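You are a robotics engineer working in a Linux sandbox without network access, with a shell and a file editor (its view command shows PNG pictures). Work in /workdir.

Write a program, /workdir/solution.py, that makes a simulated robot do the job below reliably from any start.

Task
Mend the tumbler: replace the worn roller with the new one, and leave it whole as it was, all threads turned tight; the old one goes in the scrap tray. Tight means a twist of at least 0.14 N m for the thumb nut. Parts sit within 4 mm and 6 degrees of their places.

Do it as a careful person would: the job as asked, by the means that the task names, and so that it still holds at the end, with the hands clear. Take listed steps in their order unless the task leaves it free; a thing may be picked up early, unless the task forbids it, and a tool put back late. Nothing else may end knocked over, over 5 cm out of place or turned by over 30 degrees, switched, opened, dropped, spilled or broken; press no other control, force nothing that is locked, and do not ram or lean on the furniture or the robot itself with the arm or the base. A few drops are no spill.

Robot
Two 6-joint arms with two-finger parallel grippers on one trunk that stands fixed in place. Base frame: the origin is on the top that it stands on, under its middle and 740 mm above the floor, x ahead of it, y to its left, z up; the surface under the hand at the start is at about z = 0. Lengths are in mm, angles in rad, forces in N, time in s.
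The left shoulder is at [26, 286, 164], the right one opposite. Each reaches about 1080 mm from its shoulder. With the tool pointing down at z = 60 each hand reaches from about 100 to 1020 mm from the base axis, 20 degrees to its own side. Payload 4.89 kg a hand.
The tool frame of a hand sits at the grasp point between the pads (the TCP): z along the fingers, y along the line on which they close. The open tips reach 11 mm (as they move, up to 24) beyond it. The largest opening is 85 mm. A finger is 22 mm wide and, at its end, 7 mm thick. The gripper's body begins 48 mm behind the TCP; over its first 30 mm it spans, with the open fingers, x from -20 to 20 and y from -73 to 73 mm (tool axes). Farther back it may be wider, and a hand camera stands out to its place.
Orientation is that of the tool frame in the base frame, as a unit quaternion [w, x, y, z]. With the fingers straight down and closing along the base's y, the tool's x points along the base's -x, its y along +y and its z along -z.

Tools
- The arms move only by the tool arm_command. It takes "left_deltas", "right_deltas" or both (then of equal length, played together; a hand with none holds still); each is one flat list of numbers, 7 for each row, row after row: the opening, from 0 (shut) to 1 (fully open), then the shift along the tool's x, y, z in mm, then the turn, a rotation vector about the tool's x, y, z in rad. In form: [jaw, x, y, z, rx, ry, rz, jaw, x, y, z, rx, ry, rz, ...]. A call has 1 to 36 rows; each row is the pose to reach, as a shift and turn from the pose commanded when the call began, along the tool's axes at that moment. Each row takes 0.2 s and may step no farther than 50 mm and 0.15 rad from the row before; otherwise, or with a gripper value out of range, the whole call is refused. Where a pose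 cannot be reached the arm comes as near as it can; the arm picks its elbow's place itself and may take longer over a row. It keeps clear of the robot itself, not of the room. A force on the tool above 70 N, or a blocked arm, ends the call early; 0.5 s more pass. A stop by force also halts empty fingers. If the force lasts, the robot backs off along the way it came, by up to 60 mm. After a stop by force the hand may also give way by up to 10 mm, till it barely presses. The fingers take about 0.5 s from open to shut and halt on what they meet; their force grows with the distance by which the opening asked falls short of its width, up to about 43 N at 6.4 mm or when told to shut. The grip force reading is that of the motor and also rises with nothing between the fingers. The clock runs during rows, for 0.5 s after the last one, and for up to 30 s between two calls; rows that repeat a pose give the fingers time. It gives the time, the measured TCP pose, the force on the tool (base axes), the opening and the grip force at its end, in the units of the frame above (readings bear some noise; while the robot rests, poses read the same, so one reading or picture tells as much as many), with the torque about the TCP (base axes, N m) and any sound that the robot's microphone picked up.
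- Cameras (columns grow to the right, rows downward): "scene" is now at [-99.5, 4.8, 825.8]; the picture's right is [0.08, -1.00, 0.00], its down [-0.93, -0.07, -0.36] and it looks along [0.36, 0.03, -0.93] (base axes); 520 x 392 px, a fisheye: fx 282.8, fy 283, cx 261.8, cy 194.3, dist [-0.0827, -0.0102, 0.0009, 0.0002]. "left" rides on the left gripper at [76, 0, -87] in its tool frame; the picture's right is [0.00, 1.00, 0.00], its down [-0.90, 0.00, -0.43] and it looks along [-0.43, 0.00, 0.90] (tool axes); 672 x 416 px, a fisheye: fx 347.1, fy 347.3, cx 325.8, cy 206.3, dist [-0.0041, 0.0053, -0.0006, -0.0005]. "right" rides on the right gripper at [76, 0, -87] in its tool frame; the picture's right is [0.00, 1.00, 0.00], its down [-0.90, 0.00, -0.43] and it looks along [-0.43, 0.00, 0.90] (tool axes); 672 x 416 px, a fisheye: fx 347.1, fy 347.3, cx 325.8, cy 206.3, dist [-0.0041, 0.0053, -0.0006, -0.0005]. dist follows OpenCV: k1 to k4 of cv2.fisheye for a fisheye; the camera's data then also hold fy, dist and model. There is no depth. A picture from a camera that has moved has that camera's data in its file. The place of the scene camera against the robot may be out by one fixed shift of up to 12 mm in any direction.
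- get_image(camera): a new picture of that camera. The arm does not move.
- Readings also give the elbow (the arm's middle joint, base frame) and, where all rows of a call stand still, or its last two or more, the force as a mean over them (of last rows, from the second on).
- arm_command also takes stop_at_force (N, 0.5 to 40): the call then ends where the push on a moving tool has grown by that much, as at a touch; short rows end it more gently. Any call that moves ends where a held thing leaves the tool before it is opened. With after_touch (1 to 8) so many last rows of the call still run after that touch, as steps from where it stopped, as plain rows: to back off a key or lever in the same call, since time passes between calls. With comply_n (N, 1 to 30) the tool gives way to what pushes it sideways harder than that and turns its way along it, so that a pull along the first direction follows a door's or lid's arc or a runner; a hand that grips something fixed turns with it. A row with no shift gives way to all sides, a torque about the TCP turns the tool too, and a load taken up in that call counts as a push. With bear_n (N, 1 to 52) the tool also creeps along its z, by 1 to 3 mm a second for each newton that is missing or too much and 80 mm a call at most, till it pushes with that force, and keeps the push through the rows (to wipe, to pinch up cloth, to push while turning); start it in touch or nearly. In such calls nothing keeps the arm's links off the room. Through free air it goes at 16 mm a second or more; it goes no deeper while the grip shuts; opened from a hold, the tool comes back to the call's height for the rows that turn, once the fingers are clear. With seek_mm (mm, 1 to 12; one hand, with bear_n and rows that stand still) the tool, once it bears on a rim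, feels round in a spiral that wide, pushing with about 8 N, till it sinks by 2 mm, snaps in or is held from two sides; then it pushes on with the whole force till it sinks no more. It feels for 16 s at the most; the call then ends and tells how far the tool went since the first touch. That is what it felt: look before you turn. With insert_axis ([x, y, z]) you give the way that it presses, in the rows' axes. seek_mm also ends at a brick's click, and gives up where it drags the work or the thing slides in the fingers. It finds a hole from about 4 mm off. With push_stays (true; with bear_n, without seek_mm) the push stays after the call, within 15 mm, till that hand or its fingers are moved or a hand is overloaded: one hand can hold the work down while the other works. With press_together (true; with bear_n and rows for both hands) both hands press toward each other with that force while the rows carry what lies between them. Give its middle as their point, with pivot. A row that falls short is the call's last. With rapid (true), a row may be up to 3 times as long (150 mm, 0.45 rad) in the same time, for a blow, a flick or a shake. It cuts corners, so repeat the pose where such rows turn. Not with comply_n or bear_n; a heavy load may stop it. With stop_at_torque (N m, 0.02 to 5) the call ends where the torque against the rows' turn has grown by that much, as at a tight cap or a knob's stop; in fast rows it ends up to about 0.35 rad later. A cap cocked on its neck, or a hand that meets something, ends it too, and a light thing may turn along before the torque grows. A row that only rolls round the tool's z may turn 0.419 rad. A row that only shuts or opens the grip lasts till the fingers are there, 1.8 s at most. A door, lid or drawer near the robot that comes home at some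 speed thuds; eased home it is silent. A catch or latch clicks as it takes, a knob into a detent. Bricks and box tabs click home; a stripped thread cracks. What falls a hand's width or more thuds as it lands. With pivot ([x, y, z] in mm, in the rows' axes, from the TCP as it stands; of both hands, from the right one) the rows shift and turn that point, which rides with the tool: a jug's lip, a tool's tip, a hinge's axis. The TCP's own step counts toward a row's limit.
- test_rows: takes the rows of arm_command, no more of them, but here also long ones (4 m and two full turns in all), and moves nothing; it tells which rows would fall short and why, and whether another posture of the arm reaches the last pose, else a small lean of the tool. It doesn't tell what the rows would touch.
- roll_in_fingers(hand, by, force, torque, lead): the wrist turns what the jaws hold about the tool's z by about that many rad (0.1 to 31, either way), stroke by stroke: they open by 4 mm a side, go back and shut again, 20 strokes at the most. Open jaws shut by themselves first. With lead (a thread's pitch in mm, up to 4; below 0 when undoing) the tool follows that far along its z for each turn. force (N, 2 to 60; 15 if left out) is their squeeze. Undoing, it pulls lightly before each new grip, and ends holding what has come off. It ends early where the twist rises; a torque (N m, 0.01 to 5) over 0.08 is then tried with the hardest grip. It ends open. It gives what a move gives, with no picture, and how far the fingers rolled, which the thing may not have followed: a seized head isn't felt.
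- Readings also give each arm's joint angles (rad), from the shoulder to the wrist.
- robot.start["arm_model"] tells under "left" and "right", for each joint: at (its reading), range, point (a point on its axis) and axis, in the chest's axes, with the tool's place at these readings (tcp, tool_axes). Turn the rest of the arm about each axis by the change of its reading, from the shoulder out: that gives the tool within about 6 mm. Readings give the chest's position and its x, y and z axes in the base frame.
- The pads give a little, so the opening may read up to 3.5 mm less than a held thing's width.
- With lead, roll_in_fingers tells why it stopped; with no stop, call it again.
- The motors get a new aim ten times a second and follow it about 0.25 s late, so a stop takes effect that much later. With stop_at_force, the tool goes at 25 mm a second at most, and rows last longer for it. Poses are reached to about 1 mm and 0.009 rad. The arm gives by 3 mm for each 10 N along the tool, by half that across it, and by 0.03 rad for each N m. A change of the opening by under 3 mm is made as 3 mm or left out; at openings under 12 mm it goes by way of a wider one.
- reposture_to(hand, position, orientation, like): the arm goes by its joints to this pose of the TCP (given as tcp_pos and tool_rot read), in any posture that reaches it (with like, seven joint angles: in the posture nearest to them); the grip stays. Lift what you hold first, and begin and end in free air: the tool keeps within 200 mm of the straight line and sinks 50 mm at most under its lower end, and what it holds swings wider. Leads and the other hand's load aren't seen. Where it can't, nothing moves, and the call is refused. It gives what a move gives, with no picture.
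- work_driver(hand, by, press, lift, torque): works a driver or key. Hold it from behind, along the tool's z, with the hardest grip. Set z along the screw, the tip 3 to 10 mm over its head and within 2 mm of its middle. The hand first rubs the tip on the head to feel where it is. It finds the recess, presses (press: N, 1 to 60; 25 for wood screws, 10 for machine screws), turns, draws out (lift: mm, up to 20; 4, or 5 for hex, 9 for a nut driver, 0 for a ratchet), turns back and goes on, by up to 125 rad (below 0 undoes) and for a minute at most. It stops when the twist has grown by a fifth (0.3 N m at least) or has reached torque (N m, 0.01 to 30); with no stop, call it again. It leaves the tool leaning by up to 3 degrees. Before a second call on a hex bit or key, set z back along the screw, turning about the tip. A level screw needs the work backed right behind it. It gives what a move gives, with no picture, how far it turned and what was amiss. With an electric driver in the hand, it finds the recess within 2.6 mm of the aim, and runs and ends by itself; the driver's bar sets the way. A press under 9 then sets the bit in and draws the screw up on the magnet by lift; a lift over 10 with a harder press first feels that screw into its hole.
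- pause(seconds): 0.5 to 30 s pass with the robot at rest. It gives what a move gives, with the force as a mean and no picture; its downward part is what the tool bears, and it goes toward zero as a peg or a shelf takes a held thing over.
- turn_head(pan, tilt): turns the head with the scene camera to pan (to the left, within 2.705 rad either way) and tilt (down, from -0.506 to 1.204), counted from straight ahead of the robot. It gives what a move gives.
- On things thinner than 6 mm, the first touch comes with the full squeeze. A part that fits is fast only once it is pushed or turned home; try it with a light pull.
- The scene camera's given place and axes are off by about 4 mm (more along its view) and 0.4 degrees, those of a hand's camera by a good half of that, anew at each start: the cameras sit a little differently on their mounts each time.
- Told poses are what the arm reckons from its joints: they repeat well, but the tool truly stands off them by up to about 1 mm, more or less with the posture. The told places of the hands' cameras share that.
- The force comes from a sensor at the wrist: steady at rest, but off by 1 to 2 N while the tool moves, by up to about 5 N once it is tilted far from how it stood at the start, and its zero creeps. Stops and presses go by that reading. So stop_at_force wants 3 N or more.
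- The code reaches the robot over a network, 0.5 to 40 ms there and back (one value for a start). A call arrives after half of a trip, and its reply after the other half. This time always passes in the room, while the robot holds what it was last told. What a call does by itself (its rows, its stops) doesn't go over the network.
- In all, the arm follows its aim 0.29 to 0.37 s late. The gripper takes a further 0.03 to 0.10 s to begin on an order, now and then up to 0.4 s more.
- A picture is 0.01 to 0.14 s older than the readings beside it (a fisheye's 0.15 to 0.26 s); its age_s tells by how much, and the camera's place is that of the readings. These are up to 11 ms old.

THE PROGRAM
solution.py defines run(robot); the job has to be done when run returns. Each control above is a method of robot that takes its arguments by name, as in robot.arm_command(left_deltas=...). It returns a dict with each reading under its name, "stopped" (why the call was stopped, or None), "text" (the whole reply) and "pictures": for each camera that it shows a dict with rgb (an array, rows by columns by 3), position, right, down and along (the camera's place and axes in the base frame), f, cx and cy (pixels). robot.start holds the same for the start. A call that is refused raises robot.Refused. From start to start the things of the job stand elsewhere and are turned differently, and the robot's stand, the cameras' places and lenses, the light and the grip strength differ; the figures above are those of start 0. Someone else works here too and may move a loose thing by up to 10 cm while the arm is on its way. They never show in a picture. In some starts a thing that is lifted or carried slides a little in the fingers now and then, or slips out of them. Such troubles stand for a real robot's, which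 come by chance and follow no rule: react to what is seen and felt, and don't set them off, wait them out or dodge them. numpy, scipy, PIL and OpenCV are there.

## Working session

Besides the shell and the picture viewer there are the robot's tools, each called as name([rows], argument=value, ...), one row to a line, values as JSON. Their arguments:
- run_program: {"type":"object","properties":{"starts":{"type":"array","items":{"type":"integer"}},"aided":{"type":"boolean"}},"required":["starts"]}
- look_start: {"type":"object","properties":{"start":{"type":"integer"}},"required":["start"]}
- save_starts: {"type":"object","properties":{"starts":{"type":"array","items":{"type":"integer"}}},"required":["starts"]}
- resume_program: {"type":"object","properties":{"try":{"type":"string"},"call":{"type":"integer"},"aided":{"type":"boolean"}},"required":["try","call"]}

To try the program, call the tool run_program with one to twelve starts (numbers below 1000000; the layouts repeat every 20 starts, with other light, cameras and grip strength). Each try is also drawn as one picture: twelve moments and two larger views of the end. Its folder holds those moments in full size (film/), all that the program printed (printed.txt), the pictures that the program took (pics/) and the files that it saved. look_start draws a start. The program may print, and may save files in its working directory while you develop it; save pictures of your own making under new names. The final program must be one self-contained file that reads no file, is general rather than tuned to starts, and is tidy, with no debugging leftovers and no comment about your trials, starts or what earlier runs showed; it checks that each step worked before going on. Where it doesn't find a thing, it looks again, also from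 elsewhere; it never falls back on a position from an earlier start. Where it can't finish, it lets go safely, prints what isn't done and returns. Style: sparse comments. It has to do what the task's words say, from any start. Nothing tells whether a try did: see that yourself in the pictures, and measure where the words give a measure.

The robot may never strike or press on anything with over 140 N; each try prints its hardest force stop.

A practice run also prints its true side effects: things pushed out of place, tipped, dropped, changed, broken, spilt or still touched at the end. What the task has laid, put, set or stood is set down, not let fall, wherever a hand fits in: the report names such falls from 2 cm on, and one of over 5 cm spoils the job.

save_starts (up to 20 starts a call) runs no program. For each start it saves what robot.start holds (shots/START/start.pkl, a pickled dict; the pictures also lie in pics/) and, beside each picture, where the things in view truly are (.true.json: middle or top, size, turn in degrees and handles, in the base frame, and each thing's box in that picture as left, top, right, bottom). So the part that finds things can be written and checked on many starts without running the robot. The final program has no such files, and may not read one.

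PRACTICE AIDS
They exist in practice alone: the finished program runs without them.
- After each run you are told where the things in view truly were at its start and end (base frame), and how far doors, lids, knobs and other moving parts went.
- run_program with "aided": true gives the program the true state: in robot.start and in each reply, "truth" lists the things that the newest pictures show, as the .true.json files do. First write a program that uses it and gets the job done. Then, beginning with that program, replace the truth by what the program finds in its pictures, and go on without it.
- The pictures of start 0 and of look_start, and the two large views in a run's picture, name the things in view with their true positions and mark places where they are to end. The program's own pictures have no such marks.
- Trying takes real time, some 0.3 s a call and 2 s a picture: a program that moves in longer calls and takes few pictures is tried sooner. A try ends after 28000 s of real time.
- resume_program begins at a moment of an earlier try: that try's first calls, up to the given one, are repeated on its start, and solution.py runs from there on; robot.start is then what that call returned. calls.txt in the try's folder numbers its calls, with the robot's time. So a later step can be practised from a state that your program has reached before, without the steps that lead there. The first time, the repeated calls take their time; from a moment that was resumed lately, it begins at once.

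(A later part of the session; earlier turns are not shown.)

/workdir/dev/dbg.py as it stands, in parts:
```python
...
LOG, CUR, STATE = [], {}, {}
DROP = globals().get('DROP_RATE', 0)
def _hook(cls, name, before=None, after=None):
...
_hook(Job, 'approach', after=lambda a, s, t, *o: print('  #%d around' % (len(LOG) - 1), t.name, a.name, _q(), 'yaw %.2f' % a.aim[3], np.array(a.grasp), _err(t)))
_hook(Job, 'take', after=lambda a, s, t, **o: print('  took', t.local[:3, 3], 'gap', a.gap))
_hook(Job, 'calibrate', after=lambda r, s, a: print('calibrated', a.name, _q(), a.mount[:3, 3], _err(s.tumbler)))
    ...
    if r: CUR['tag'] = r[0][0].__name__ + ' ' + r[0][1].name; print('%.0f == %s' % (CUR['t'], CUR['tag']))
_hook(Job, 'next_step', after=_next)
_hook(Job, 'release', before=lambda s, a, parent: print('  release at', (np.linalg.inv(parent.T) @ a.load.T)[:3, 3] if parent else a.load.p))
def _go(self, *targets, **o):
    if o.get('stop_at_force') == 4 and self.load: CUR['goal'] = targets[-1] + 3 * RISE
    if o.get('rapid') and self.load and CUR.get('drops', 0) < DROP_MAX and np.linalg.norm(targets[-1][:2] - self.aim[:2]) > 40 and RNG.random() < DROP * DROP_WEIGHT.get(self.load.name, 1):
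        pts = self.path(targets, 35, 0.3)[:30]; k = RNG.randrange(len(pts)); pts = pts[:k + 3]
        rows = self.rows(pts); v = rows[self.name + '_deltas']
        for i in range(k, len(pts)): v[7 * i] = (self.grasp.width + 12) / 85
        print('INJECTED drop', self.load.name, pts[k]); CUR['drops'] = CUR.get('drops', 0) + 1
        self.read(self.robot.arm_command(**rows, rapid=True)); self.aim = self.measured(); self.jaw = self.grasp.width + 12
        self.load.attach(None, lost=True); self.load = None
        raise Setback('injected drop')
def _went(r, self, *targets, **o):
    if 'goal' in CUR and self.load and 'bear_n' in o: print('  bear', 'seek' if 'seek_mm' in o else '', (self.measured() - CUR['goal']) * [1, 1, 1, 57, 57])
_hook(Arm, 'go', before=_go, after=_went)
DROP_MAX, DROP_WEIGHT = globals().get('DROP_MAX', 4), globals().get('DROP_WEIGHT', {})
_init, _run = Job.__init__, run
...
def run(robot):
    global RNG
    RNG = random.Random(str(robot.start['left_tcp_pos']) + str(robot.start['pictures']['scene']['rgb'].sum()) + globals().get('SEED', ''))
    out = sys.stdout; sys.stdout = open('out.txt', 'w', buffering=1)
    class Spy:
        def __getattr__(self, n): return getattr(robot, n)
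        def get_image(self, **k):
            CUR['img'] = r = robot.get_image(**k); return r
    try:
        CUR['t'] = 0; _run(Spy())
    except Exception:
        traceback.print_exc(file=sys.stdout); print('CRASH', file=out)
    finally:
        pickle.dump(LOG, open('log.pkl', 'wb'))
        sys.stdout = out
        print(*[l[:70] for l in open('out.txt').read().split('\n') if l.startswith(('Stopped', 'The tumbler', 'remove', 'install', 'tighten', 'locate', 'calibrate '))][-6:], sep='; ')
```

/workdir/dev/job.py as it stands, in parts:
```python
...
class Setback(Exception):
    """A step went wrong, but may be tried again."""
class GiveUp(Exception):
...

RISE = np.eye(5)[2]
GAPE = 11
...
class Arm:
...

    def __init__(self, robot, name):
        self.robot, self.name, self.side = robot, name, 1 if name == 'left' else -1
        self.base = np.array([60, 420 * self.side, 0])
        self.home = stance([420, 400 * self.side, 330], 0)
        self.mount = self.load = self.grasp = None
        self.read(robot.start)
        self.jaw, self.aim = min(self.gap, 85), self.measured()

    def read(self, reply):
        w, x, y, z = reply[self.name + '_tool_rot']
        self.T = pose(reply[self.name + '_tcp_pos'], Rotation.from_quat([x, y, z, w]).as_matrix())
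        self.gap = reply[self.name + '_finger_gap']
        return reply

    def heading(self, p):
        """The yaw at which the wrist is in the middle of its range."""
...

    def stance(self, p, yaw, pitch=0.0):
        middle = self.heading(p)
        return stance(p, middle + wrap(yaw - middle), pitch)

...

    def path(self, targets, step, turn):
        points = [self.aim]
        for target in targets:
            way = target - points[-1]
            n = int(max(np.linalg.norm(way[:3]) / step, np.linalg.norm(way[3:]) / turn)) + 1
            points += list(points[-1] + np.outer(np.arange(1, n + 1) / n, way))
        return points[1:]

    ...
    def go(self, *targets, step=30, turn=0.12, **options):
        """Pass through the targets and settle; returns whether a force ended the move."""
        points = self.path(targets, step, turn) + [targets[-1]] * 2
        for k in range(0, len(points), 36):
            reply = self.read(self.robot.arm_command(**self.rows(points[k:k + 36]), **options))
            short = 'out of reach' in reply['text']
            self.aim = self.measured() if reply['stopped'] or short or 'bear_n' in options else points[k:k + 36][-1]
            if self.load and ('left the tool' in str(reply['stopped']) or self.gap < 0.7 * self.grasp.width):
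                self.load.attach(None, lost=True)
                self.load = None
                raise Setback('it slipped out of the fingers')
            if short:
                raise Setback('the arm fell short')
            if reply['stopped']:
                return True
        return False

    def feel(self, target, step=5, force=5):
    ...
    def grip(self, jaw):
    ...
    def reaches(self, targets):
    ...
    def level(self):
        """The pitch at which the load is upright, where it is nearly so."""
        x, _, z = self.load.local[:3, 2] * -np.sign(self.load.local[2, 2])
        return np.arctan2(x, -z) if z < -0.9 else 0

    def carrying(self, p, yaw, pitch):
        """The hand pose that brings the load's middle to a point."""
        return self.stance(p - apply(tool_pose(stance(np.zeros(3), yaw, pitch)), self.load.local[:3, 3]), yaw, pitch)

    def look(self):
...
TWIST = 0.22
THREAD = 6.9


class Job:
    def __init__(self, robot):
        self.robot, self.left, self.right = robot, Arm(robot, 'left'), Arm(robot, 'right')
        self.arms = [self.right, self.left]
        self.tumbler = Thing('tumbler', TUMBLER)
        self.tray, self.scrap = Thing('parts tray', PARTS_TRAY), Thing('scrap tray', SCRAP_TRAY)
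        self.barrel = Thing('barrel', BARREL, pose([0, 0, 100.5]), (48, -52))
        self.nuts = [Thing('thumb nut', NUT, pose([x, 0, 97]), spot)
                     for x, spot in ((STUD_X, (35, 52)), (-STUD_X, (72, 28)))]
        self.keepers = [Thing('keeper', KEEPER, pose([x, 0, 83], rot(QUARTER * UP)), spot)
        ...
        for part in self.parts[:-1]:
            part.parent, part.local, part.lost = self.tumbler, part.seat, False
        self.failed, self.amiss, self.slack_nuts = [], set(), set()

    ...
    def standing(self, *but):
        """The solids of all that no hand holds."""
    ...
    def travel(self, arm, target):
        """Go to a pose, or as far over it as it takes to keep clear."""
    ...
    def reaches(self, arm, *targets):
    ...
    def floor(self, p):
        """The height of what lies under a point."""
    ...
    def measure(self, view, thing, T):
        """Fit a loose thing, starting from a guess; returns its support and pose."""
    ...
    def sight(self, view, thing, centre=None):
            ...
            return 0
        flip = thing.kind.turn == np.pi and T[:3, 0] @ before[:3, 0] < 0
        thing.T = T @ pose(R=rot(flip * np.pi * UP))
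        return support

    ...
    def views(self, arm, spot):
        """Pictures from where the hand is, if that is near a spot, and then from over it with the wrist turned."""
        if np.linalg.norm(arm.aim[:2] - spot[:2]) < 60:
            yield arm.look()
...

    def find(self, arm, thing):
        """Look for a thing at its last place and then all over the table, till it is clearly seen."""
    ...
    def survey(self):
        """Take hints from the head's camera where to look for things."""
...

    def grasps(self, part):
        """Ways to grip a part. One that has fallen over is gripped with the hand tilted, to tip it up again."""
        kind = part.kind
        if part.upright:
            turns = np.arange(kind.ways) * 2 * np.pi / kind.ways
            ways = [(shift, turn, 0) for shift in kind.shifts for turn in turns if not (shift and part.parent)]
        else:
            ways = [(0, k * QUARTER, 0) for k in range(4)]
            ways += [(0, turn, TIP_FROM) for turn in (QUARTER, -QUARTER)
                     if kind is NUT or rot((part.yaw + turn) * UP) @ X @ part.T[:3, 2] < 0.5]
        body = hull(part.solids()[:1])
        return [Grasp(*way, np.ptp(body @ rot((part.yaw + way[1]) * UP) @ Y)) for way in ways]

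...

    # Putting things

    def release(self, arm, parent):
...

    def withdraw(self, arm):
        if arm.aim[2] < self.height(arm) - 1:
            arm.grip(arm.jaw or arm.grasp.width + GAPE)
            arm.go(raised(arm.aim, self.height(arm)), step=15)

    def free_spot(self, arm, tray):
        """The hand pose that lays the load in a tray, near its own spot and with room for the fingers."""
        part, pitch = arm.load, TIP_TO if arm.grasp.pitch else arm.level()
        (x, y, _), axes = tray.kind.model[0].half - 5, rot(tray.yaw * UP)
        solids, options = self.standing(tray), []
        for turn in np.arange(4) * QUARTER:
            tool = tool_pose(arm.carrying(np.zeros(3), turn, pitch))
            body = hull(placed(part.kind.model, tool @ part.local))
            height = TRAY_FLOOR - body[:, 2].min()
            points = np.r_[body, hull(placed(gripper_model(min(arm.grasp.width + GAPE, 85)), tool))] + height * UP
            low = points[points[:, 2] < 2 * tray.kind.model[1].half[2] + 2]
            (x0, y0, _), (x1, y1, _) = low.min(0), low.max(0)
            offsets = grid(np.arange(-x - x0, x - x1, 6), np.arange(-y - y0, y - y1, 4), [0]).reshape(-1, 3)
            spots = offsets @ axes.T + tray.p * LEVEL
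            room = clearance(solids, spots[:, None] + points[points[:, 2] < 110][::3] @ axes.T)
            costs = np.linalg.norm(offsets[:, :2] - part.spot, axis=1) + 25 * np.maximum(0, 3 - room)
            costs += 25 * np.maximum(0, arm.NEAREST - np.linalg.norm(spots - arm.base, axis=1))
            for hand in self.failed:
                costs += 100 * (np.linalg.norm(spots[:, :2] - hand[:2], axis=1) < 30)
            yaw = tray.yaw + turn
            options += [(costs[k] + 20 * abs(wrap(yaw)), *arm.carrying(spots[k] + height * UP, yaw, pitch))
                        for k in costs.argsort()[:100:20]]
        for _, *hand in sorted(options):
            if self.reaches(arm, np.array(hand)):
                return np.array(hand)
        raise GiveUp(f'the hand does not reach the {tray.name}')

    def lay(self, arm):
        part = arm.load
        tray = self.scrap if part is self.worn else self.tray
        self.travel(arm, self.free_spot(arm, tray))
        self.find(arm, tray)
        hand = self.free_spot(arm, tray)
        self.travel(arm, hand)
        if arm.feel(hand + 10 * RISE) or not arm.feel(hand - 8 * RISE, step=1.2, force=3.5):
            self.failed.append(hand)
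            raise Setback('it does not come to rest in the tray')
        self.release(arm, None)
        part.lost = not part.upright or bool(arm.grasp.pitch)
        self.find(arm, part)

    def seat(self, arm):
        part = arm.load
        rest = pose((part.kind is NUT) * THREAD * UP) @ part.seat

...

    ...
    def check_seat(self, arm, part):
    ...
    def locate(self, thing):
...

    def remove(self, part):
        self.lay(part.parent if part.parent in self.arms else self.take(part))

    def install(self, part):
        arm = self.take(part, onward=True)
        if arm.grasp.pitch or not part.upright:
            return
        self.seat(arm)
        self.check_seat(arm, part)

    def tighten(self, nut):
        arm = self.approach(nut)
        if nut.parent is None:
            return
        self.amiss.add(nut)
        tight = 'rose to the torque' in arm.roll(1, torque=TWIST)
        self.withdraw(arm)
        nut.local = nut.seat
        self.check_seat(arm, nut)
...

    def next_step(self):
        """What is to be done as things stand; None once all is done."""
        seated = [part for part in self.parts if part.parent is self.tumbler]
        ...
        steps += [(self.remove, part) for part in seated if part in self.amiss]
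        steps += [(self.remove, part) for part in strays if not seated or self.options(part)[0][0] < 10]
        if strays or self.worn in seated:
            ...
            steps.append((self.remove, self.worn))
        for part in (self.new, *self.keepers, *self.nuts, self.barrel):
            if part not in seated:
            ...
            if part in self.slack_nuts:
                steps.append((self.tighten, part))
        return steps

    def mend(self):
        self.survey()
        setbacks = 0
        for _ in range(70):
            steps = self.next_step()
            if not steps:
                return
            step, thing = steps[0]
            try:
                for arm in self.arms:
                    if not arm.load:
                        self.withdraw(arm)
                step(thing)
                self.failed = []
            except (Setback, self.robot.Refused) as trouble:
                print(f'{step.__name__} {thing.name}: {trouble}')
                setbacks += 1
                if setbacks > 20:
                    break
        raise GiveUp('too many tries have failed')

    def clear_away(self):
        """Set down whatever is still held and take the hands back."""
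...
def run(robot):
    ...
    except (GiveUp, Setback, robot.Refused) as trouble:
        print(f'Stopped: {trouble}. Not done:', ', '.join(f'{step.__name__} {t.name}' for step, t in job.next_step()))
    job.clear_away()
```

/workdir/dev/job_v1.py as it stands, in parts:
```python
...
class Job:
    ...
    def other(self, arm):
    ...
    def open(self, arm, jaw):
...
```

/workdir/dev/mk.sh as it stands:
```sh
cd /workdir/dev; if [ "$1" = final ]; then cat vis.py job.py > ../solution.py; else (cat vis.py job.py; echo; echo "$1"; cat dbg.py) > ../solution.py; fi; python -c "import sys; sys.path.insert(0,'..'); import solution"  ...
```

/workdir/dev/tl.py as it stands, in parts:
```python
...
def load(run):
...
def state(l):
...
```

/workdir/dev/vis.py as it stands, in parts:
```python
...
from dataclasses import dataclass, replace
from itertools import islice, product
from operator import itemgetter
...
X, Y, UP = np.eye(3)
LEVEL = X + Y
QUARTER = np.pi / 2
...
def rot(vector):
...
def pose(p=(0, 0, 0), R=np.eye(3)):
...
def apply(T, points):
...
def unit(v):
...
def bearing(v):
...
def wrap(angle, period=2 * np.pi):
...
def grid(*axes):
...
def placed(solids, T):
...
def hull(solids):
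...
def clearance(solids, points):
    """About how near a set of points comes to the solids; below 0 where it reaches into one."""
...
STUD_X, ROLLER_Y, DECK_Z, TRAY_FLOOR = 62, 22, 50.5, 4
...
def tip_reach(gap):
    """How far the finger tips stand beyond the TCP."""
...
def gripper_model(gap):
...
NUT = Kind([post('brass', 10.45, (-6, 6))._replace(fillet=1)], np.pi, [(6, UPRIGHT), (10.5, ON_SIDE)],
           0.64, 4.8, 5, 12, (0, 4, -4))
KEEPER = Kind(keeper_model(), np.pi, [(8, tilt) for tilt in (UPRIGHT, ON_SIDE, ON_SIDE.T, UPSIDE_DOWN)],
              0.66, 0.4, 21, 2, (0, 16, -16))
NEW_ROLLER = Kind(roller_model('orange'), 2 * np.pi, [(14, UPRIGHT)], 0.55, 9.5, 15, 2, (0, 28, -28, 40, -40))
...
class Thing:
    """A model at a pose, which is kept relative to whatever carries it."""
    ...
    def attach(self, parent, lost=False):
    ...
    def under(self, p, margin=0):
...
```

View /tmp/m.png

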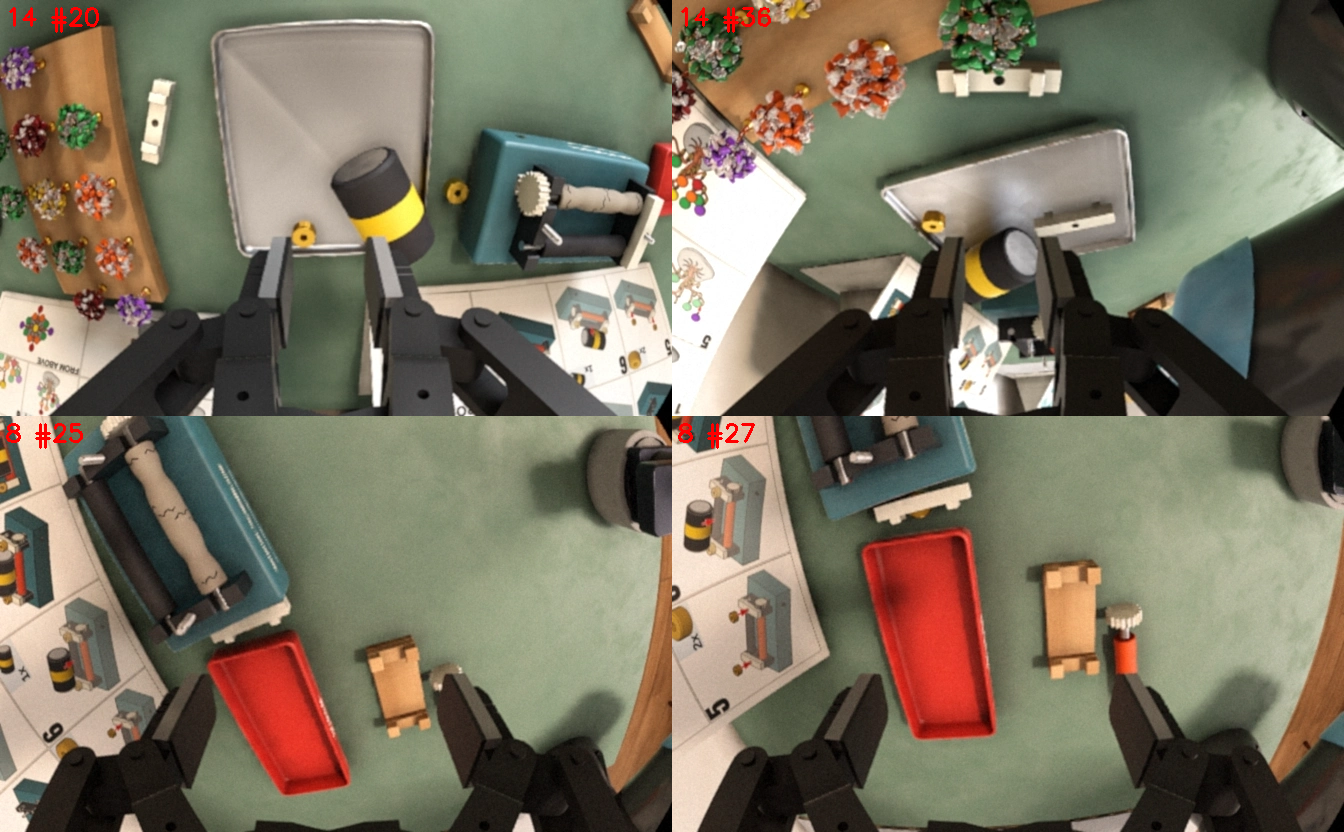

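```bash
cd /workdir/dev; python - <<'E'
s=open('job.py').read()
def rep(old,new):
    global s
    assert s.count(old)==1,(s.count(old),old)
    s=s.replace(old,new)
def between(a,b,new):
    global s
    i=s.index(a); j=s.index(b,i)
    s=s[:i]+new+s[j:]

between("RISE = np.eye(5)[2]","    def __init__(self, robot, name):",'''RISE = np.eye(6)[2]
GAPE = 11
TIP_FROM, TIP_TO = -0.5, 0.8
Grasp = namedtuple('Grasp', 'shift turn roll pitch width tips')


def stance(p, yaw, roll=0.0, pitch=0.0):
    """A hand pose with the fingers down; at yaw 0 the camera is on the robot's side, and pitch lifts it."""
    return np.array([*p, yaw, roll, pitch], float)


def tool_pose(hand):
    return pose(hand[:3], rot(hand[3] * UP) @ rot(hand[4] * X) @ rot((np.pi + hand[5]) * Y))


def raised(hand, height):
    """The pose drawn back along the fingers to at least a height."""
    axis = tool_pose(hand)[:3, 2]
    return hand + stance(axis / axis[2] * max(0, height - hand[2]), 0)


def alike(a, b):
    a, b = tool_pose(a), tool_pose(b)
    return np.linalg.norm((a - b)[:2, 3]) < 10 and abs(a[:, 1] @ b[:, 1]) > 0.92 and a[:, 2] @ b[:, 2] > 0.98


class Arm:
    NEAREST = 252  # of a low wrist to the arm's base
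    WRIST = 270  # behind the TCP

''')
rep("""        self.gap = reply[self.name + '_finger_gap']
""","""        self.gap, self.clock = reply[self.name + '_finger_gap'], reply['t']
""")
between("    def stance(self, p, yaw, pitch=0.0):","    def path(self",'''    def stance(self, p, yaw, roll=0.0, pitch=0.0):
        middle = self.heading(p)
        return stance(p, middle + wrap(yaw - middle), roll, pitch)

    def measured(self):
        return self.stance(self.T[:3, 3], *Rotation.from_matrix(self.T[:3, :3] @ rot(np.pi * Y)).as_euler('ZXY'))

    def lean(self, p, yaw):
        """The roll and pitch that keep the wrist off the shoulder."""
        out = (p - self.base) * LEVEL
        along, across, _ = unit(out) @ rot(yaw * UP) * max(0, self.NEAREST + 12 - np.linalg.norm(out)) / self.WRIST
        return -np.arcsin(across), np.arcsin(along)

    def strain(self, points, R):
        """How far the wrist comes too near the shoulder, or leans out over the back of the bench."""
        wrist = points - self.WRIST * R[:, 2]
        return (np.maximum(0, self.NEAREST - np.linalg.norm((wrist - self.base) * LEVEL, axis=-1))
                + np.maximum(0, wrist[..., 0] - np.maximum(points[..., 0] + 30, 400)))

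''')
rep("self.gap < 0.7 * self.grasp.width)","self.gap < self.grasp.width - 6)")
rep("return np.arctan2(x, -z) if z < -0.9 else 0","return np.arctan2(x, -z) if z < -0.75 else self.grasp.pitch")
rep("""        return self.stance(p - apply(tool_pose(stance(np.zeros(3), yaw, pitch)), self.load.local[:3, 3]), yaw, pitch)
""","""        offset = apply(tool_pose(stance(np.zeros(3), yaw, 0, pitch)), self.load.local[:3, 3])
        return self.stance(p - offset, yaw, 0, pitch)
""")
rep("THREAD = 6.9\n","THREAD = 6.9\nBLOCKED = 100\nTIME_LIMIT = 3600\n")
rep("self.failed, self.amiss, self.slack_nuts = [], set(), set()","self.failed, self.amiss, self.slack_nuts, self.inspected = [], set(), set(), False")
rep("        flip = thing.kind.turn == np.pi and T[:3, 0] @ before[:3, 0] < 0\n","        flip = thing.kind.turn == np.pi and T[2, 2] > 0.7 and T[:3, 0] @ before[:3, 0] < 0\n")
rep('''        """Pictures from where the hand is, if that is near a spot, and then from over it with the wrist turned."""
        if np.linalg.norm(arm.aim[:2] - spot[:2]) < 60:''','''        """Pictures from where the hand is, if it points near a spot, and then from over it with the wrist turned."""
        if np.linalg.norm(apply(np.linalg.inv(arm.T), spot)[:2]) < 60:''')

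between("    def grasps(self, part):","    # Putting things",'''    def grasps(self, arm, part):
        """Ways to grip a part. One that has fallen over is held so that tilting the hand tips it up again."""
        kind = part.kind
        turns = np.arange(kind.ways) * 2 * np.pi / kind.ways if part.upright else (0, np.pi)
        ways = [(shift, turn, 0, False) for shift in kind.shifts for turn in turns if not (shift and part.parent)]
        for turn in () if part.upright else (QUARTER, -QUARTER):
            ways.append((0, turn, 0, kind is NUT))
            if kind is KEEPER and self.tray.under(part.p) and rot((part.yaw + turn) * UP) @ X @ part.T[:3, 2] < 0.5:
                ways.append((0, turn, TIP_FROM, True))
        body = hull(part.solids()[:1])
        for shift, turn, tilt, tips in ways:
            along, across, _ = rot((part.yaw + turn) * UP).T
            roll, pitch = (0, tilt) if tilt or part.parent else arm.lean(part.p + shift * along, part.yaw + turn)
            yield Grasp(shift, turn, roll, pitch, np.ptp(body @ across), tips)

    def hand_on(self, arm, part, grasp):
        spot = apply(part.T, grasp.shift * rot(grasp.turn * UP) @ X)
        hand = arm.stance(spot, part.yaw + grasp.turn, grasp.roll, grasp.pitch)
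        hand[:3] -= (tip_reach(grasp.width) - (part.kind.bite if part.upright else 5)) * tool_pose(hand)[:3, 2]
        fingers = hull(placed(gripper_model(grasp.width) + gripper_model(opening(grasp)), tool_pose(hand)))
        return raised(hand, hand[2] + self.floor(part.p) + 0.5 - fingers[:, 2].min())

    def options(self, part, *ignored):
        """Costs, arms and grasps, best first; one that has no room or has failed before counts as blocked."""
        solids, options = self.standing(part, *ignored), []
        points = hull(solids)
        for rank, arm in enumerate(self.arms[::-1] if part in (self.new, self.worn) else self.arms):
            for grasp in self.grasps(arm, part):
                hand = self.hand_on(arm, part, grasp)
                tool = tool_pose(hand + 3 * RISE)
                gripper = placed(gripper_model(opening(grasp)), tool)
                room = min(clearance(solids, hull(gripper)), clearance(gripper, points))
                blocks = sum(alike(hand, old) for old in self.failed) + (room < -1)
                blocks += arm.strain(tool[:3, 3], tool[:3, :3]) > 5
                cost = max(0, 2 - room) + 0.3 * abs(wrap(hand[3])) + 0.05 * abs(grasp.shift)
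                cost += 8 * rank + 10 * abs(grasp.roll) + 5 * abs(grasp.pitch) - 7 * grasp.tips
                options.append((cost + BLOCKED * blocks, arm, grasp))
        return sorted(options, key=first)

    def free(self, part, *ignored):
        return self.options(part, *ignored)[0][0] < BLOCKED / 2

    def choose(self, part, onward):
        """The best arm and grasp that reach the part and, if it is to go `onward`, its seat."""
        seat = self.tumbler.T @ part.seat
        for _, arm, grasp in self.options(part):
            stops = [self.hand_on(arm, part, grasp)]
            if onward and part.upright and part.kind is not NUT:
                stops.append(arm.stance(seat[:3, 3] + 15 * UP, bearing(seat[:3, 0]) + grasp.turn, 0, grasp.pitch))
            if self.reaches(arm, *stops):
                return arm, grasp
        raise GiveUp(f'no hand reaches the {part.name}')

    def approach(self, part, onward=False):
        """Lower the open fingers around a part; returns the arm."""
        for _ in range(3):
            (arm, grasp), planned = self.choose(part, onward), part.T
            self.travel(arm, self.hand_on(arm, part, grasp))
            self.find(arm, part)
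            if abs((part.T - planned) * [30, 30, 30, 1]).max() < 10:
                break
        else:
            raise Setback('it does not keep still')
        hand, arm.grasp = self.hand_on(arm, part, grasp), grasp
        arm.grip(opening(grasp))
        self.travel(arm, hand)
        self.failed.append(hand)
        if arm.feel(raised(hand, hand[2] + 5)):
            raise Setback('the fingers met something')
        if part.parent is None:
            seen = part.T
            support, T = self.measure(arm.look(), part, seen)
            if np.linalg.norm((T - seen)[:3, 3]) > 6 or support < 0.5 * part.kind.sure:
                part.T, part.lost = seen, True
                raise Setback('it is not between the fingers')
            hand = self.hand_on(arm, part, grasp)
            arm.go(raised(hand, arm.aim[2]))
        if arm.feel(hand, step=1.5, force=4):
            arm.go(arm.aim + RISE)
        return arm

    def take(self, part, onward=False):
        arm = self.approach(part, onward)
        if part.kind is NUT and part.parent:
            self.slack_nuts.add(part)
            if 'come off' not in arm.roll(-1):
                raise Setback('it does not come off')
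            part.T = pose(apply(arm.T, (tip_reach(arm.gap) - NUT.bite) * UP))
        if part.kind is NUT and part.upright:
            part.T = pose(part.p, rot(arm.aim[3] * UP))
        width = arm.grasp.width
        arm.grip(0 if width < 30 else width - 12)
        if not width - 4.5 < arm.gap < width + 3.5:
            part.lost = part.parent is None
            raise Setback('the fingers did not close on it')
        parent, start = part.parent, arm.aim
        part.attach(arm)
        arm.load = part
        R = part.local[:3, :3]
        across = R[:, abs(R[1]).argmax()]
        part.local = pose(part.local[:3, 3] * [1, 0, 1], rot(np.cross(across * np.sign(across[1]), Y)) @ R)
        if arm.feel(start + (part.kind.entry + 5) * RISE, step=3, force=12):
            arm.feel(start, step=3)
            self.release(arm, parent)
            raise Setback('it is caught')
        self.amiss.discard(part)
        self.failed = []
        return arm

''')
rep("def alike(a, b):",'''def opening(grasp):
    return min(grasp.width + GAPE, 85)


def alike(a, b):''')
rep("arm.grip(arm.jaw or arm.grasp.width + GAPE)","arm.grip(max(arm.jaw, opening(arm.grasp)) if arm.grasp else arm.jaw)")
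between("    def free_spot(self","    def lay(self",'''    def free_spot(self, arm, tray):
        """The hand pose that lays the load in a tray, near its own spot and with room for the fingers."""
        part, pitch = arm.load, TIP_TO if arm.grasp.tips else arm.level()
        (x, y, _), axes = tray.kind.model[0].half - 5, rot(tray.yaw * UP)
        solids, options = self.standing(tray), []
        for turn in np.arange(4) * QUARTER:
            tool = tool_pose(arm.carrying(np.zeros(3), turn, pitch))
            body = hull(placed(part.kind.model, tool @ part.local))
            height = TRAY_FLOOR - body[:, 2].min()
            points = np.r_[body, hull(placed(gripper_model(opening(arm.grasp)), tool))] + height * UP
            low = points[points[:, 2] < 2 * tray.kind.model[1].half[2] + 2]
            (x0, y0, _), (x1, y1, _) = low.min(0), low.max(0)
            offsets = grid(np.arange(-x - x0, x - x1, 6), np.arange(-y - y0, y - y1, 4), [0]).reshape(-1, 3)
            spots = offsets @ axes.T + tray.p * LEVEL
            room = clearance(solids, spots[:, None] + points[points[:, 2] < 110][::3] @ axes.T)
            costs = np.linalg.norm(offsets[:, :2] - part.spot, axis=1) + np.interp(room, [-50, 3, 28], [2000, 120, 0])
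            costs += 25 * arm.strain(spots, axes @ tool[:3, :3])
            for hand in self.failed:
                costs += 100 * (np.linalg.norm(spots[:, :2] - hand[:2], axis=1) < 30)
            for k in costs.argsort()[np.arange(0, np.sqrt(len(costs)), 4).astype(int) ** 2]:
                hand = arm.carrying(spots[k] + height * UP, tray.yaw + turn, pitch)
                options.append((costs[k] + 20 * abs(wrap(hand[3])), hand))
        options.sort(key=first)
        if not (part.upright or arm.grasp.tips):
            options.sort(key=lambda option: not self.tippable(part, tool_pose(option[1]) @ part.local))
        for _, hand in options:
            if self.reaches(arm, hand):
                return hand
        raise GiveUp(f'the hand does not reach the {tray.name}')

    def tippable(self, part, T):
        ghost = Thing(part.name, part.kind)
        ghost.T = T
        cost, _, grasp = self.options(ghost)[0]
        return grasp.tips and cost < 0

''')
between("    def lay(self","    def seat(self",'''    def lay(self, arm):
        part = arm.load
        tray = self.scrap if part is self.worn else self.tray
        hand, planned = self.free_spot(arm, tray), tray.T
        self.travel(arm, hand)
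        self.find(arm, tray)
        if abs((tray.T - planned) * [100, 100, 100, 1]).max() > 2:
            hand = self.free_spot(arm, tray)
        self.travel(arm, hand)
        if arm.feel(hand + 10 * RISE) or not arm.feel(hand - 8 * RISE, step=1.2, force=3.5):
            self.failed.append(hand)
            raise Setback('it does not come to rest in the tray')
        self.release(arm, None)
        part.lost = arm.grasp.tips
        self.find(arm, part)

''')
between("    def remove(self, part):","    def tighten(",'''    def remove(self, part):
        self.lay(part.parent if part.parent in self.arms else self.take(self.hindrance(part) or part))

    def hindrance(self, part):
        """Another loose part that leaves the fingers no room at this one."""
        if part.parent is None and not self.free(part):
            return next((other for other in self.parts if other.parent is None and self.free(part, other)), None)

    def install(self, part):
        if self.hindrance(part):
            return self.remove(part)
        arm = self.take(part, onward=True)
        if not part.upright or abs(arm.grasp.pitch) > 0.35:
            return self.lay(arm)
        self.seat(arm)
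        self.check_seat(arm, part)

''')
rep('''    def next_step(self):
        """What is to be done as things stand; None once all is done."""''','''    def inspect(self, part):
        self.locate(self.scrap)
        self.locate(part)
        self.inspected = True

    def steps_left(self):
        """What is still to be done as things stand, in order."""''')
rep("if not seated or self.options(part)[0][0] < 10]","if not seated or self.free(part)]")
rep("""                steps.append((self.tighten, part))
        return steps
""","""                steps.append((self.tighten, part))
        return steps if self.inspected else steps + [(self.inspect, self.worn)]
""")
between("    def mend(self):","    def clear_away",'''    def mend(self):
        self.survey()
        setbacks = 0
        while steps := self.steps_left():
            if setbacks > 20 or max(arm.clock for arm in self.arms) > TIME_LIMIT:
                raise GiveUp('too many tries have failed')
            step, thing = steps[0]
            try:
                for arm in self.arms:
                    if not arm.load:
                        self.withdraw(arm)
                step(thing)
                self.failed = []
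            except (Setback, self.robot.Refused) as trouble:
                print(f'{step.__name__} {thing.name}: {trouble}')
                self.robot.pause(seconds=2)
                setbacks += 1

''')
rep("for step, t in job.next_step()))","for step, t in job.steps_left()))")
open('job.py','w').write(s)
v=open('vis.py').read()
v=v.replace("from itertools import islice, product","from itertools import islice").replace("0.66, 0.4, 21, 2, (0, 16, -16))","0.66, 0.4, 21, 2, (0, 14, -14, 26, -26))")
open('vis.py','w').write(v)
d=open('dbg.py').read()
d=d.replace("'next_step'","'steps_left'").replace("* [1, 1, 1, 57, 57])","* [1, 1, 1, 57, 57, 57])")
old=d[d.index("    if o.get('rapid') and self.load"):d.index("        pts = self.path")]
new='''    if o.get('rapid') and self.load and np.linalg.norm(targets[-1][:2] - self.aim[:2]) > 40 and not self.grasp.tips and self.load.upright and DROPS.get(CUR['tag'], 0) > 0 and CUR.get('skip') is not self.load and RNG.random() < DROP:
        DROPS[CUR['tag']] -= 1
'''
d=d.replace(old,new).replace("DROP_MAX, DROP_WEIGHT = globals().get('DROP_MAX', 4), globals().get('DROP_WEIGHT', {})","DROPS = globals().get('DROPS', {})")
d=d.replace("v[7 * i] = (self.grasp.width + 12) / 85","v[7 * i] = min(1, (self.grasp.width + 12) / 85)")
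d=d.replace("_hook(Job, 'take',","_hook(Job, 'hindrance', after=lambda r, s, t: r and print('  hindrance', r.name))\n_hook(Job, 'take',")
d=d.replace("    out = sys.stdout; sys.stdout","    if 'PLAN' in globals(): DROPS.update(PLAN(RNG))\n    out = sys.stdout; sys.stdout")
open('dbg.py','w').write(d)
E
sh mk.sh ""; python --version; grep -n "self.arm\b\|hand\[4\]\|goal\[3:\]\|aim\[3\]" job.py
```

```text
1248 ../solution.py
Python 3.13.15
25:    return pose(hand[:3], rot(hand[3] * UP) @ rot(hand[4] * X) @ rot((np.pi + hand[5]) * Y))
484:            part.T = pose(part.p, rot(arm.aim[3] * UP))
596:                    arm.go(stance(arm.aim[:3], *goal[3:]))
```

```bash
cd /workdir/dev; python - <<'E'
s=open('job.py').read()
old="""        self.amiss.discard(part)
        self.failed = []
        return arm
"""
assert old in s
s=s.replace(old,"""        self.amiss.discard(part)
        return arm
""")
open('job.py','w').write(s)
E
cat > t14.py <<'E'
from tl import *
import time
Job.reaches=lambda *a:True
def show(job,part,n=3):
    t=time.process_time(); o=job.options(part)
    print(part.name,part.p,'upright',part.upright,'%.1fs'%(time.process_time()-t),'hindrance',getattr(job.hindrance(part),'name',None))
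    for c,a,g in o[:n]: print('   %.1f'%c,a.name,np.array(g),job.hand_on(a,part,g))
    return o[0]
def hold(job,part,o):
    c,arm,g=o; arm.aim=job.hand_on(arm,part,g); arm.T=tool_pose(arm.aim); arm.grasp=g; part.attach(arm); arm.load=part; job.failed=[arm.aim]
    assert np.allclose(arm.measured(),arm.aim)
    t=time.process_time(); h=job.free_spot(arm,job.tray); print('   lay at',h,'%.1fs'%(time.process_time()-t))
    arm.T=tool_pose(h); part.attach(None); arm.load=None; job.failed=[]
job,arm,v=state(load('015_start17')[-1]); show(job,job.new)
job,arm,v=state(load('015_start0')[47]); n=[x for x in job.nuts if x.parent is None][0]; show(job,n); hold(job,job.barrel,show(job,job.barrel)); hold(job,n,show(job,n)); print(n.T[:3,2])
L=load('015_start1'); i=[k for k,l in enumerate(L) if l['tag']=='install keeper'][3]
job,arm,v=state(L[i]); k=[x for x in job.keepers if not x.upright][0]; show(job,k); hold(job,job.barrel,show(job,job.barrel)); hold(job,k,show(job,k)); print(k.T[:3,2]); show(job,k)
job,arm,v=state(load('015_start14')[37]); k=[x for x in job.keepers if not x.upright][0]; hold(job,k,show(job,k)); hold(job,k,show(job,k)); print(k.T[:3,2])
job,arm,v=state(load('014_start19')[35])
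for p in job.keepers+job.nuts+[job.barrel]: show(job,p,1)
for p in [job.barrel]+job.nuts+job.keepers: p.lost=True
for p in [job.barrel]+job.nuts+job.keepers: p.lost=False; hold(job,p,job.options(p)[0])
E
python t14.py
```

```text
new roller [140.12 216.67  14.84] upright True 0.1s hindrance None
   1.9 left [ 0.    0.    0.17 -0.02 20.    0.  ] [141.04 214.35  29.45   0.48   0.17  -0.02]
   2.6 left [ 0.    3.14 -0.17  0.02 20.    0.  ] [141.04 214.35  29.45  -2.66  -0.17   0.02]
   3.2 left [-28.     0.     0.15  -0.03  20.     0.  ] [116.1  201.33  28.28   0.48   0.15  -0.03]
thumb nut [ 400.19 -299.36   14.5 ] upright False 0.1s hindrance None
   -5.4 right [ 0.   -1.57 -0.   -0.   20.9   1.  ] [ 400.19 -299.36   33.79   -1.42    0.      0.  ]
   -5.3 right [ 0.    1.57  0.    0.   20.9   1.  ] [ 400.19 -299.36   33.79    1.72    0.      0.  ]
   2.6 left [ 0.   -1.57 -0.    0.   20.9   1.  ] [ 400.19 -299.36   33.79   -1.42    0.      0.  ]
barrel [ 372.4  -347.99   31.95] upright True 0.0s hindrance None
   0.0 right [ 0.    3.14 -0.    0.   55.6   0.  ] [ 372.4  -347.99   41.95    0.      0.      0.  ]
   0.9 right [ 0.   0.   0.  -0.  55.6  0. ] [ 372.4  -347.99   41.95   -3.14    0.      0.  ]
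   8.0 left [ 0.    3.14  0.    0.   55.6   0.  ] [ 372.4  -347.99   41.95    0.      0.      0.  ]
   lay at [ 321.12 -345.2    42.4    -0.01    0.      0.  ] 1.3s
thumb nut [ 400.19 -299.36   14.5 ] upright False 0.1s hindrance None
   -6.6 right [ 0.   -1.57 -0.   -0.   20.9   1.  ] [ 400.19 -299.36   33.79   -1.42    0.      0.  ]
   -6.5 right [ 0.    1.57  0.    0.   20.9   1.  ] [ 400.19 -299.36   33.79    1.72    0.      0.  ]
   0.0 right [ 0.  0. -0.  0. 12.  0.] [ 400.19 -299.36   34.      0.15    0.      0.  ]
   lay at [ 413.28 -244.01   29.02   -1.58    0.      0.8 ] 1.7s
[-0.01 -0.7  -0.72]
keeper [ 371.73 -355.24   12.  ] upright False 0.1s hindrance None
   -4.0 right [ 0.    1.57  0.   -0.5  72.26  1.  ] [ 371.82 -362.04   24.44    1.58    0.     -0.5 ]
   0.0 right [ 0.    0.   -0.    0.   10.26  0.  ] [ 371.73 -355.24   31.5     0.01    0.      0.  ]
   0.5 right [ 0.   -1.57 -0.   -0.   72.26  0.  ] [ 371.73 -355.24   22.66   -1.56    0.      0.  ]
barrel [ 354.09 -258.36   31.96] upright True 0.0s hindrance None
   0.0 right [ 0.   0.  -0.   0.  55.6  0. ] [ 354.09 -258.36   41.96   -0.01    0.      0.  ]
   0.9 right [ 0.    3.14  0.   -0.   55.6   0.  ] [ 354.09 -258.36   41.96    3.13    0.      0.  ]
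   8.0 left [ 0.   0.   0.   0.  55.6  0. ] [ 354.09 -258.36   41.96   -0.01    0.      0.  ]
   lay at [ 389.55 -282.75   42.4    -0.      0.      0.  ] 1.4s
keeper [ 371.73 -355.24   12.  ] upright False 0.1s hindrance None
   -4.0 right [ 0.    1.57  0.   -0.5  72.26  1.  ] [ 371.82 -362.04   24.44    1.58    0.     -0.5 ]
   0.0 right [ 0.    0.   -0.    0.   10.26  0.  ] [ 371.73 -355.24   31.5     0.01    0.      0.  ]
   0.5 right [ 0.   -1.57 -0.   -0.   72.26  0.  ] [ 371.73 -355.24   22.66   -1.56    0.      0.  ]
   lay at [ 361.64 -343.97   23.19   -1.57    0.      0.8 ] 1.3s
[0.   0.27 0.96]
keeper [ 361.64 -333.8    13.31] upright True 0.1s hindrance barrel
   105.9 right [-26.     3.14  -0.     0.    18.41   0.  ] [ 335.64 -333.79   37.29   -0.      0.      0.  ]
   106.9 right [26.    0.    0.   -0.   18.41  0.  ] [ 335.64 -333.79   37.29   -3.14    0.      0.  ]
   107.9 right [-14.     3.14  -0.     0.    18.41   0.  ] [ 347.64 -333.79   37.29   -0.      0.      0.  ]
keeper [ 319.3  -437.11    8.  ] upright False 0.1s hindrance None
   0.2 right [ 0.    0.   -0.    0.01 16.26  0.  ] [ 319.59 -437.13   27.44   -0.37   -0.      0.01]
   0.5 right [ 0.    1.57  0.01  0.   72.26  0.  ] [ 319.46 -437.12   18.67    1.21    0.01    0.  ]
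   0.7 right [ 0.   -1.57 -0.01 -0.   72.26  0.  ] [ 319.46 -437.12   18.67   -1.94   -0.01   -0.  ]
   lay at [ 317.91 -344.61   31.65    0.      0.      0.01] 5.3s
keeper [ 317.62 -344.61   12.21] upright False 0.1s hindrance None
   -4.0 right [ 0.   -1.57  0.   -0.5  72.26  1.  ] [ 317.61 -337.94   24.44   -1.57    0.     -0.5 ]
   -4.0 right [ 0.    1.57  0.   -0.5  72.26  1.  ] [ 317.63 -351.29   24.44    1.57    0.     -0.5 ]
   0.0 right [ 0.    0.   -0.    0.   16.31  0.  ] [ 317.62 -344.61   31.65    0.      0.      0.  ]
   lay at [ 349.65 -359.85   23.69   -1.57    0.      0.8 ] 1.3s
[-0.    0.96 -0.26]
keeper [ 259.37 -265.48   12.  ] upright True 0.1s hindrance keeper
   106.5 right [26.    0.   -0.    0.   16.26  0.  ] [ 285.37 -265.22   36.04    0.01    0.      0.  ]
keeper [ 240.19 -240.4    11.99] upright True 0.1s hindrance keeper
   107.4 right [14.    0.   -0.    0.   16.26  0.  ] [ 254.19 -240.52   36.03   -0.01    0.      0.  ]
thumb nut [ 288.17 -243.08   10.  ] upright True 0.4s hindrance keeper
   103.9 right [ 0.    1.05  0.    0.   20.86  0.  ] [ 288.17 -243.08   29.49    1.05    0.      0.  ]
thumb nut [ 323.62 -266.2    10.  ] upright True 0.4s hindrance None
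   0.0 right [ 0.   0.  -0.   0.  20.9  0. ] [ 323.62 -266.2    29.49    0.01    0.      0.  ]
barrel [ 300.85 -342.48   32.03] upright True 0.0s hindrance None
   0.3 right [ 0.    3.14 -0.01  0.04 55.6   0.  ] [ 301.23 -342.35   42.02    0.01   -0.01    0.04]
   lay at [ 289.57 -314.8    42.39    0.01    0.      0.04] 1.0s
   lay at [ 318.96 -238.38   29.49   -1.56    0.      0.  ] 1.5s
   lay at [ 253.   -242.95   29.49    1.58    0.     -0.  ] 1.5s
   lay at [ 228.44 -265.04   36.3     0.01    0.      0.07] 1.4s
   lay at [ 286.66 -240.53   36.04    1.58    0.     -0.  ] 1.6s
```

```bash
cd /workdir/dev; python - <<'E'
s=open('job.py').read()
def rep(old,new):
    global s
    assert s.count(old)==1,(s.count(old),old)
    s=s.replace(old,new)
rep("""        turns = np.arange(kind.ways) * 2 * np.pi / kind.ways if part.upright else (0, np.pi)
        ways = [(shift, turn, 0, False) for shift in kind.shifts for turn in turns if not (shift and part.parent)]
        for turn in () if part.upright else (QUARTER, -QUARTER):
            ways.append((0, turn, 0, kind is NUT))
            if kind is KEEPER and self.tray.under(part.p) and rot((part.yaw + turn) * UP) @ X @ part.T[:3, 2] < 0.5:
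                ways.append((0, turn, TIP_FROM, True))
""","""        if part.upright:
            turns = np.arange(kind.ways) * 2 * np.pi / kind.ways
            ways = [(shift, turn, 0, False) for shift in kind.shifts for turn in turns if not (shift and part.parent)]
        else:
            ways = [(0, k * QUARTER, 0, kind is NUT and k % 2) for k in range(4)]
            if kind is KEEPER and self.tray.under(part.p):
                ways += [(0, turn, TIP_FROM, True) for turn in (QUARTER, -QUARTER)
                         if rot((part.yaw + turn) * UP) @ X @ part.T[:3, 2] < 0.5]
""")
rep("for part in (self.new, *self.keepers, *self.nuts, self.barrel):","for part in (self.new, *self.keepers[::-1], *self.nuts[::-1], self.barrel):")
open('job.py','w').write(s)
E
sh mk.sh "DROP_RATE=0.8; SEED='b'; TIME_LIMIT=2700; PLAN=lambda r: {'install keeper': 2, 'install thumb nut': 2, r.choice(['remove keeper', 'remove thumb nut', 'install barrel', 'install new roller', 'remove worn roller']): 1}"
```

```text
1249 ../solution.py
```

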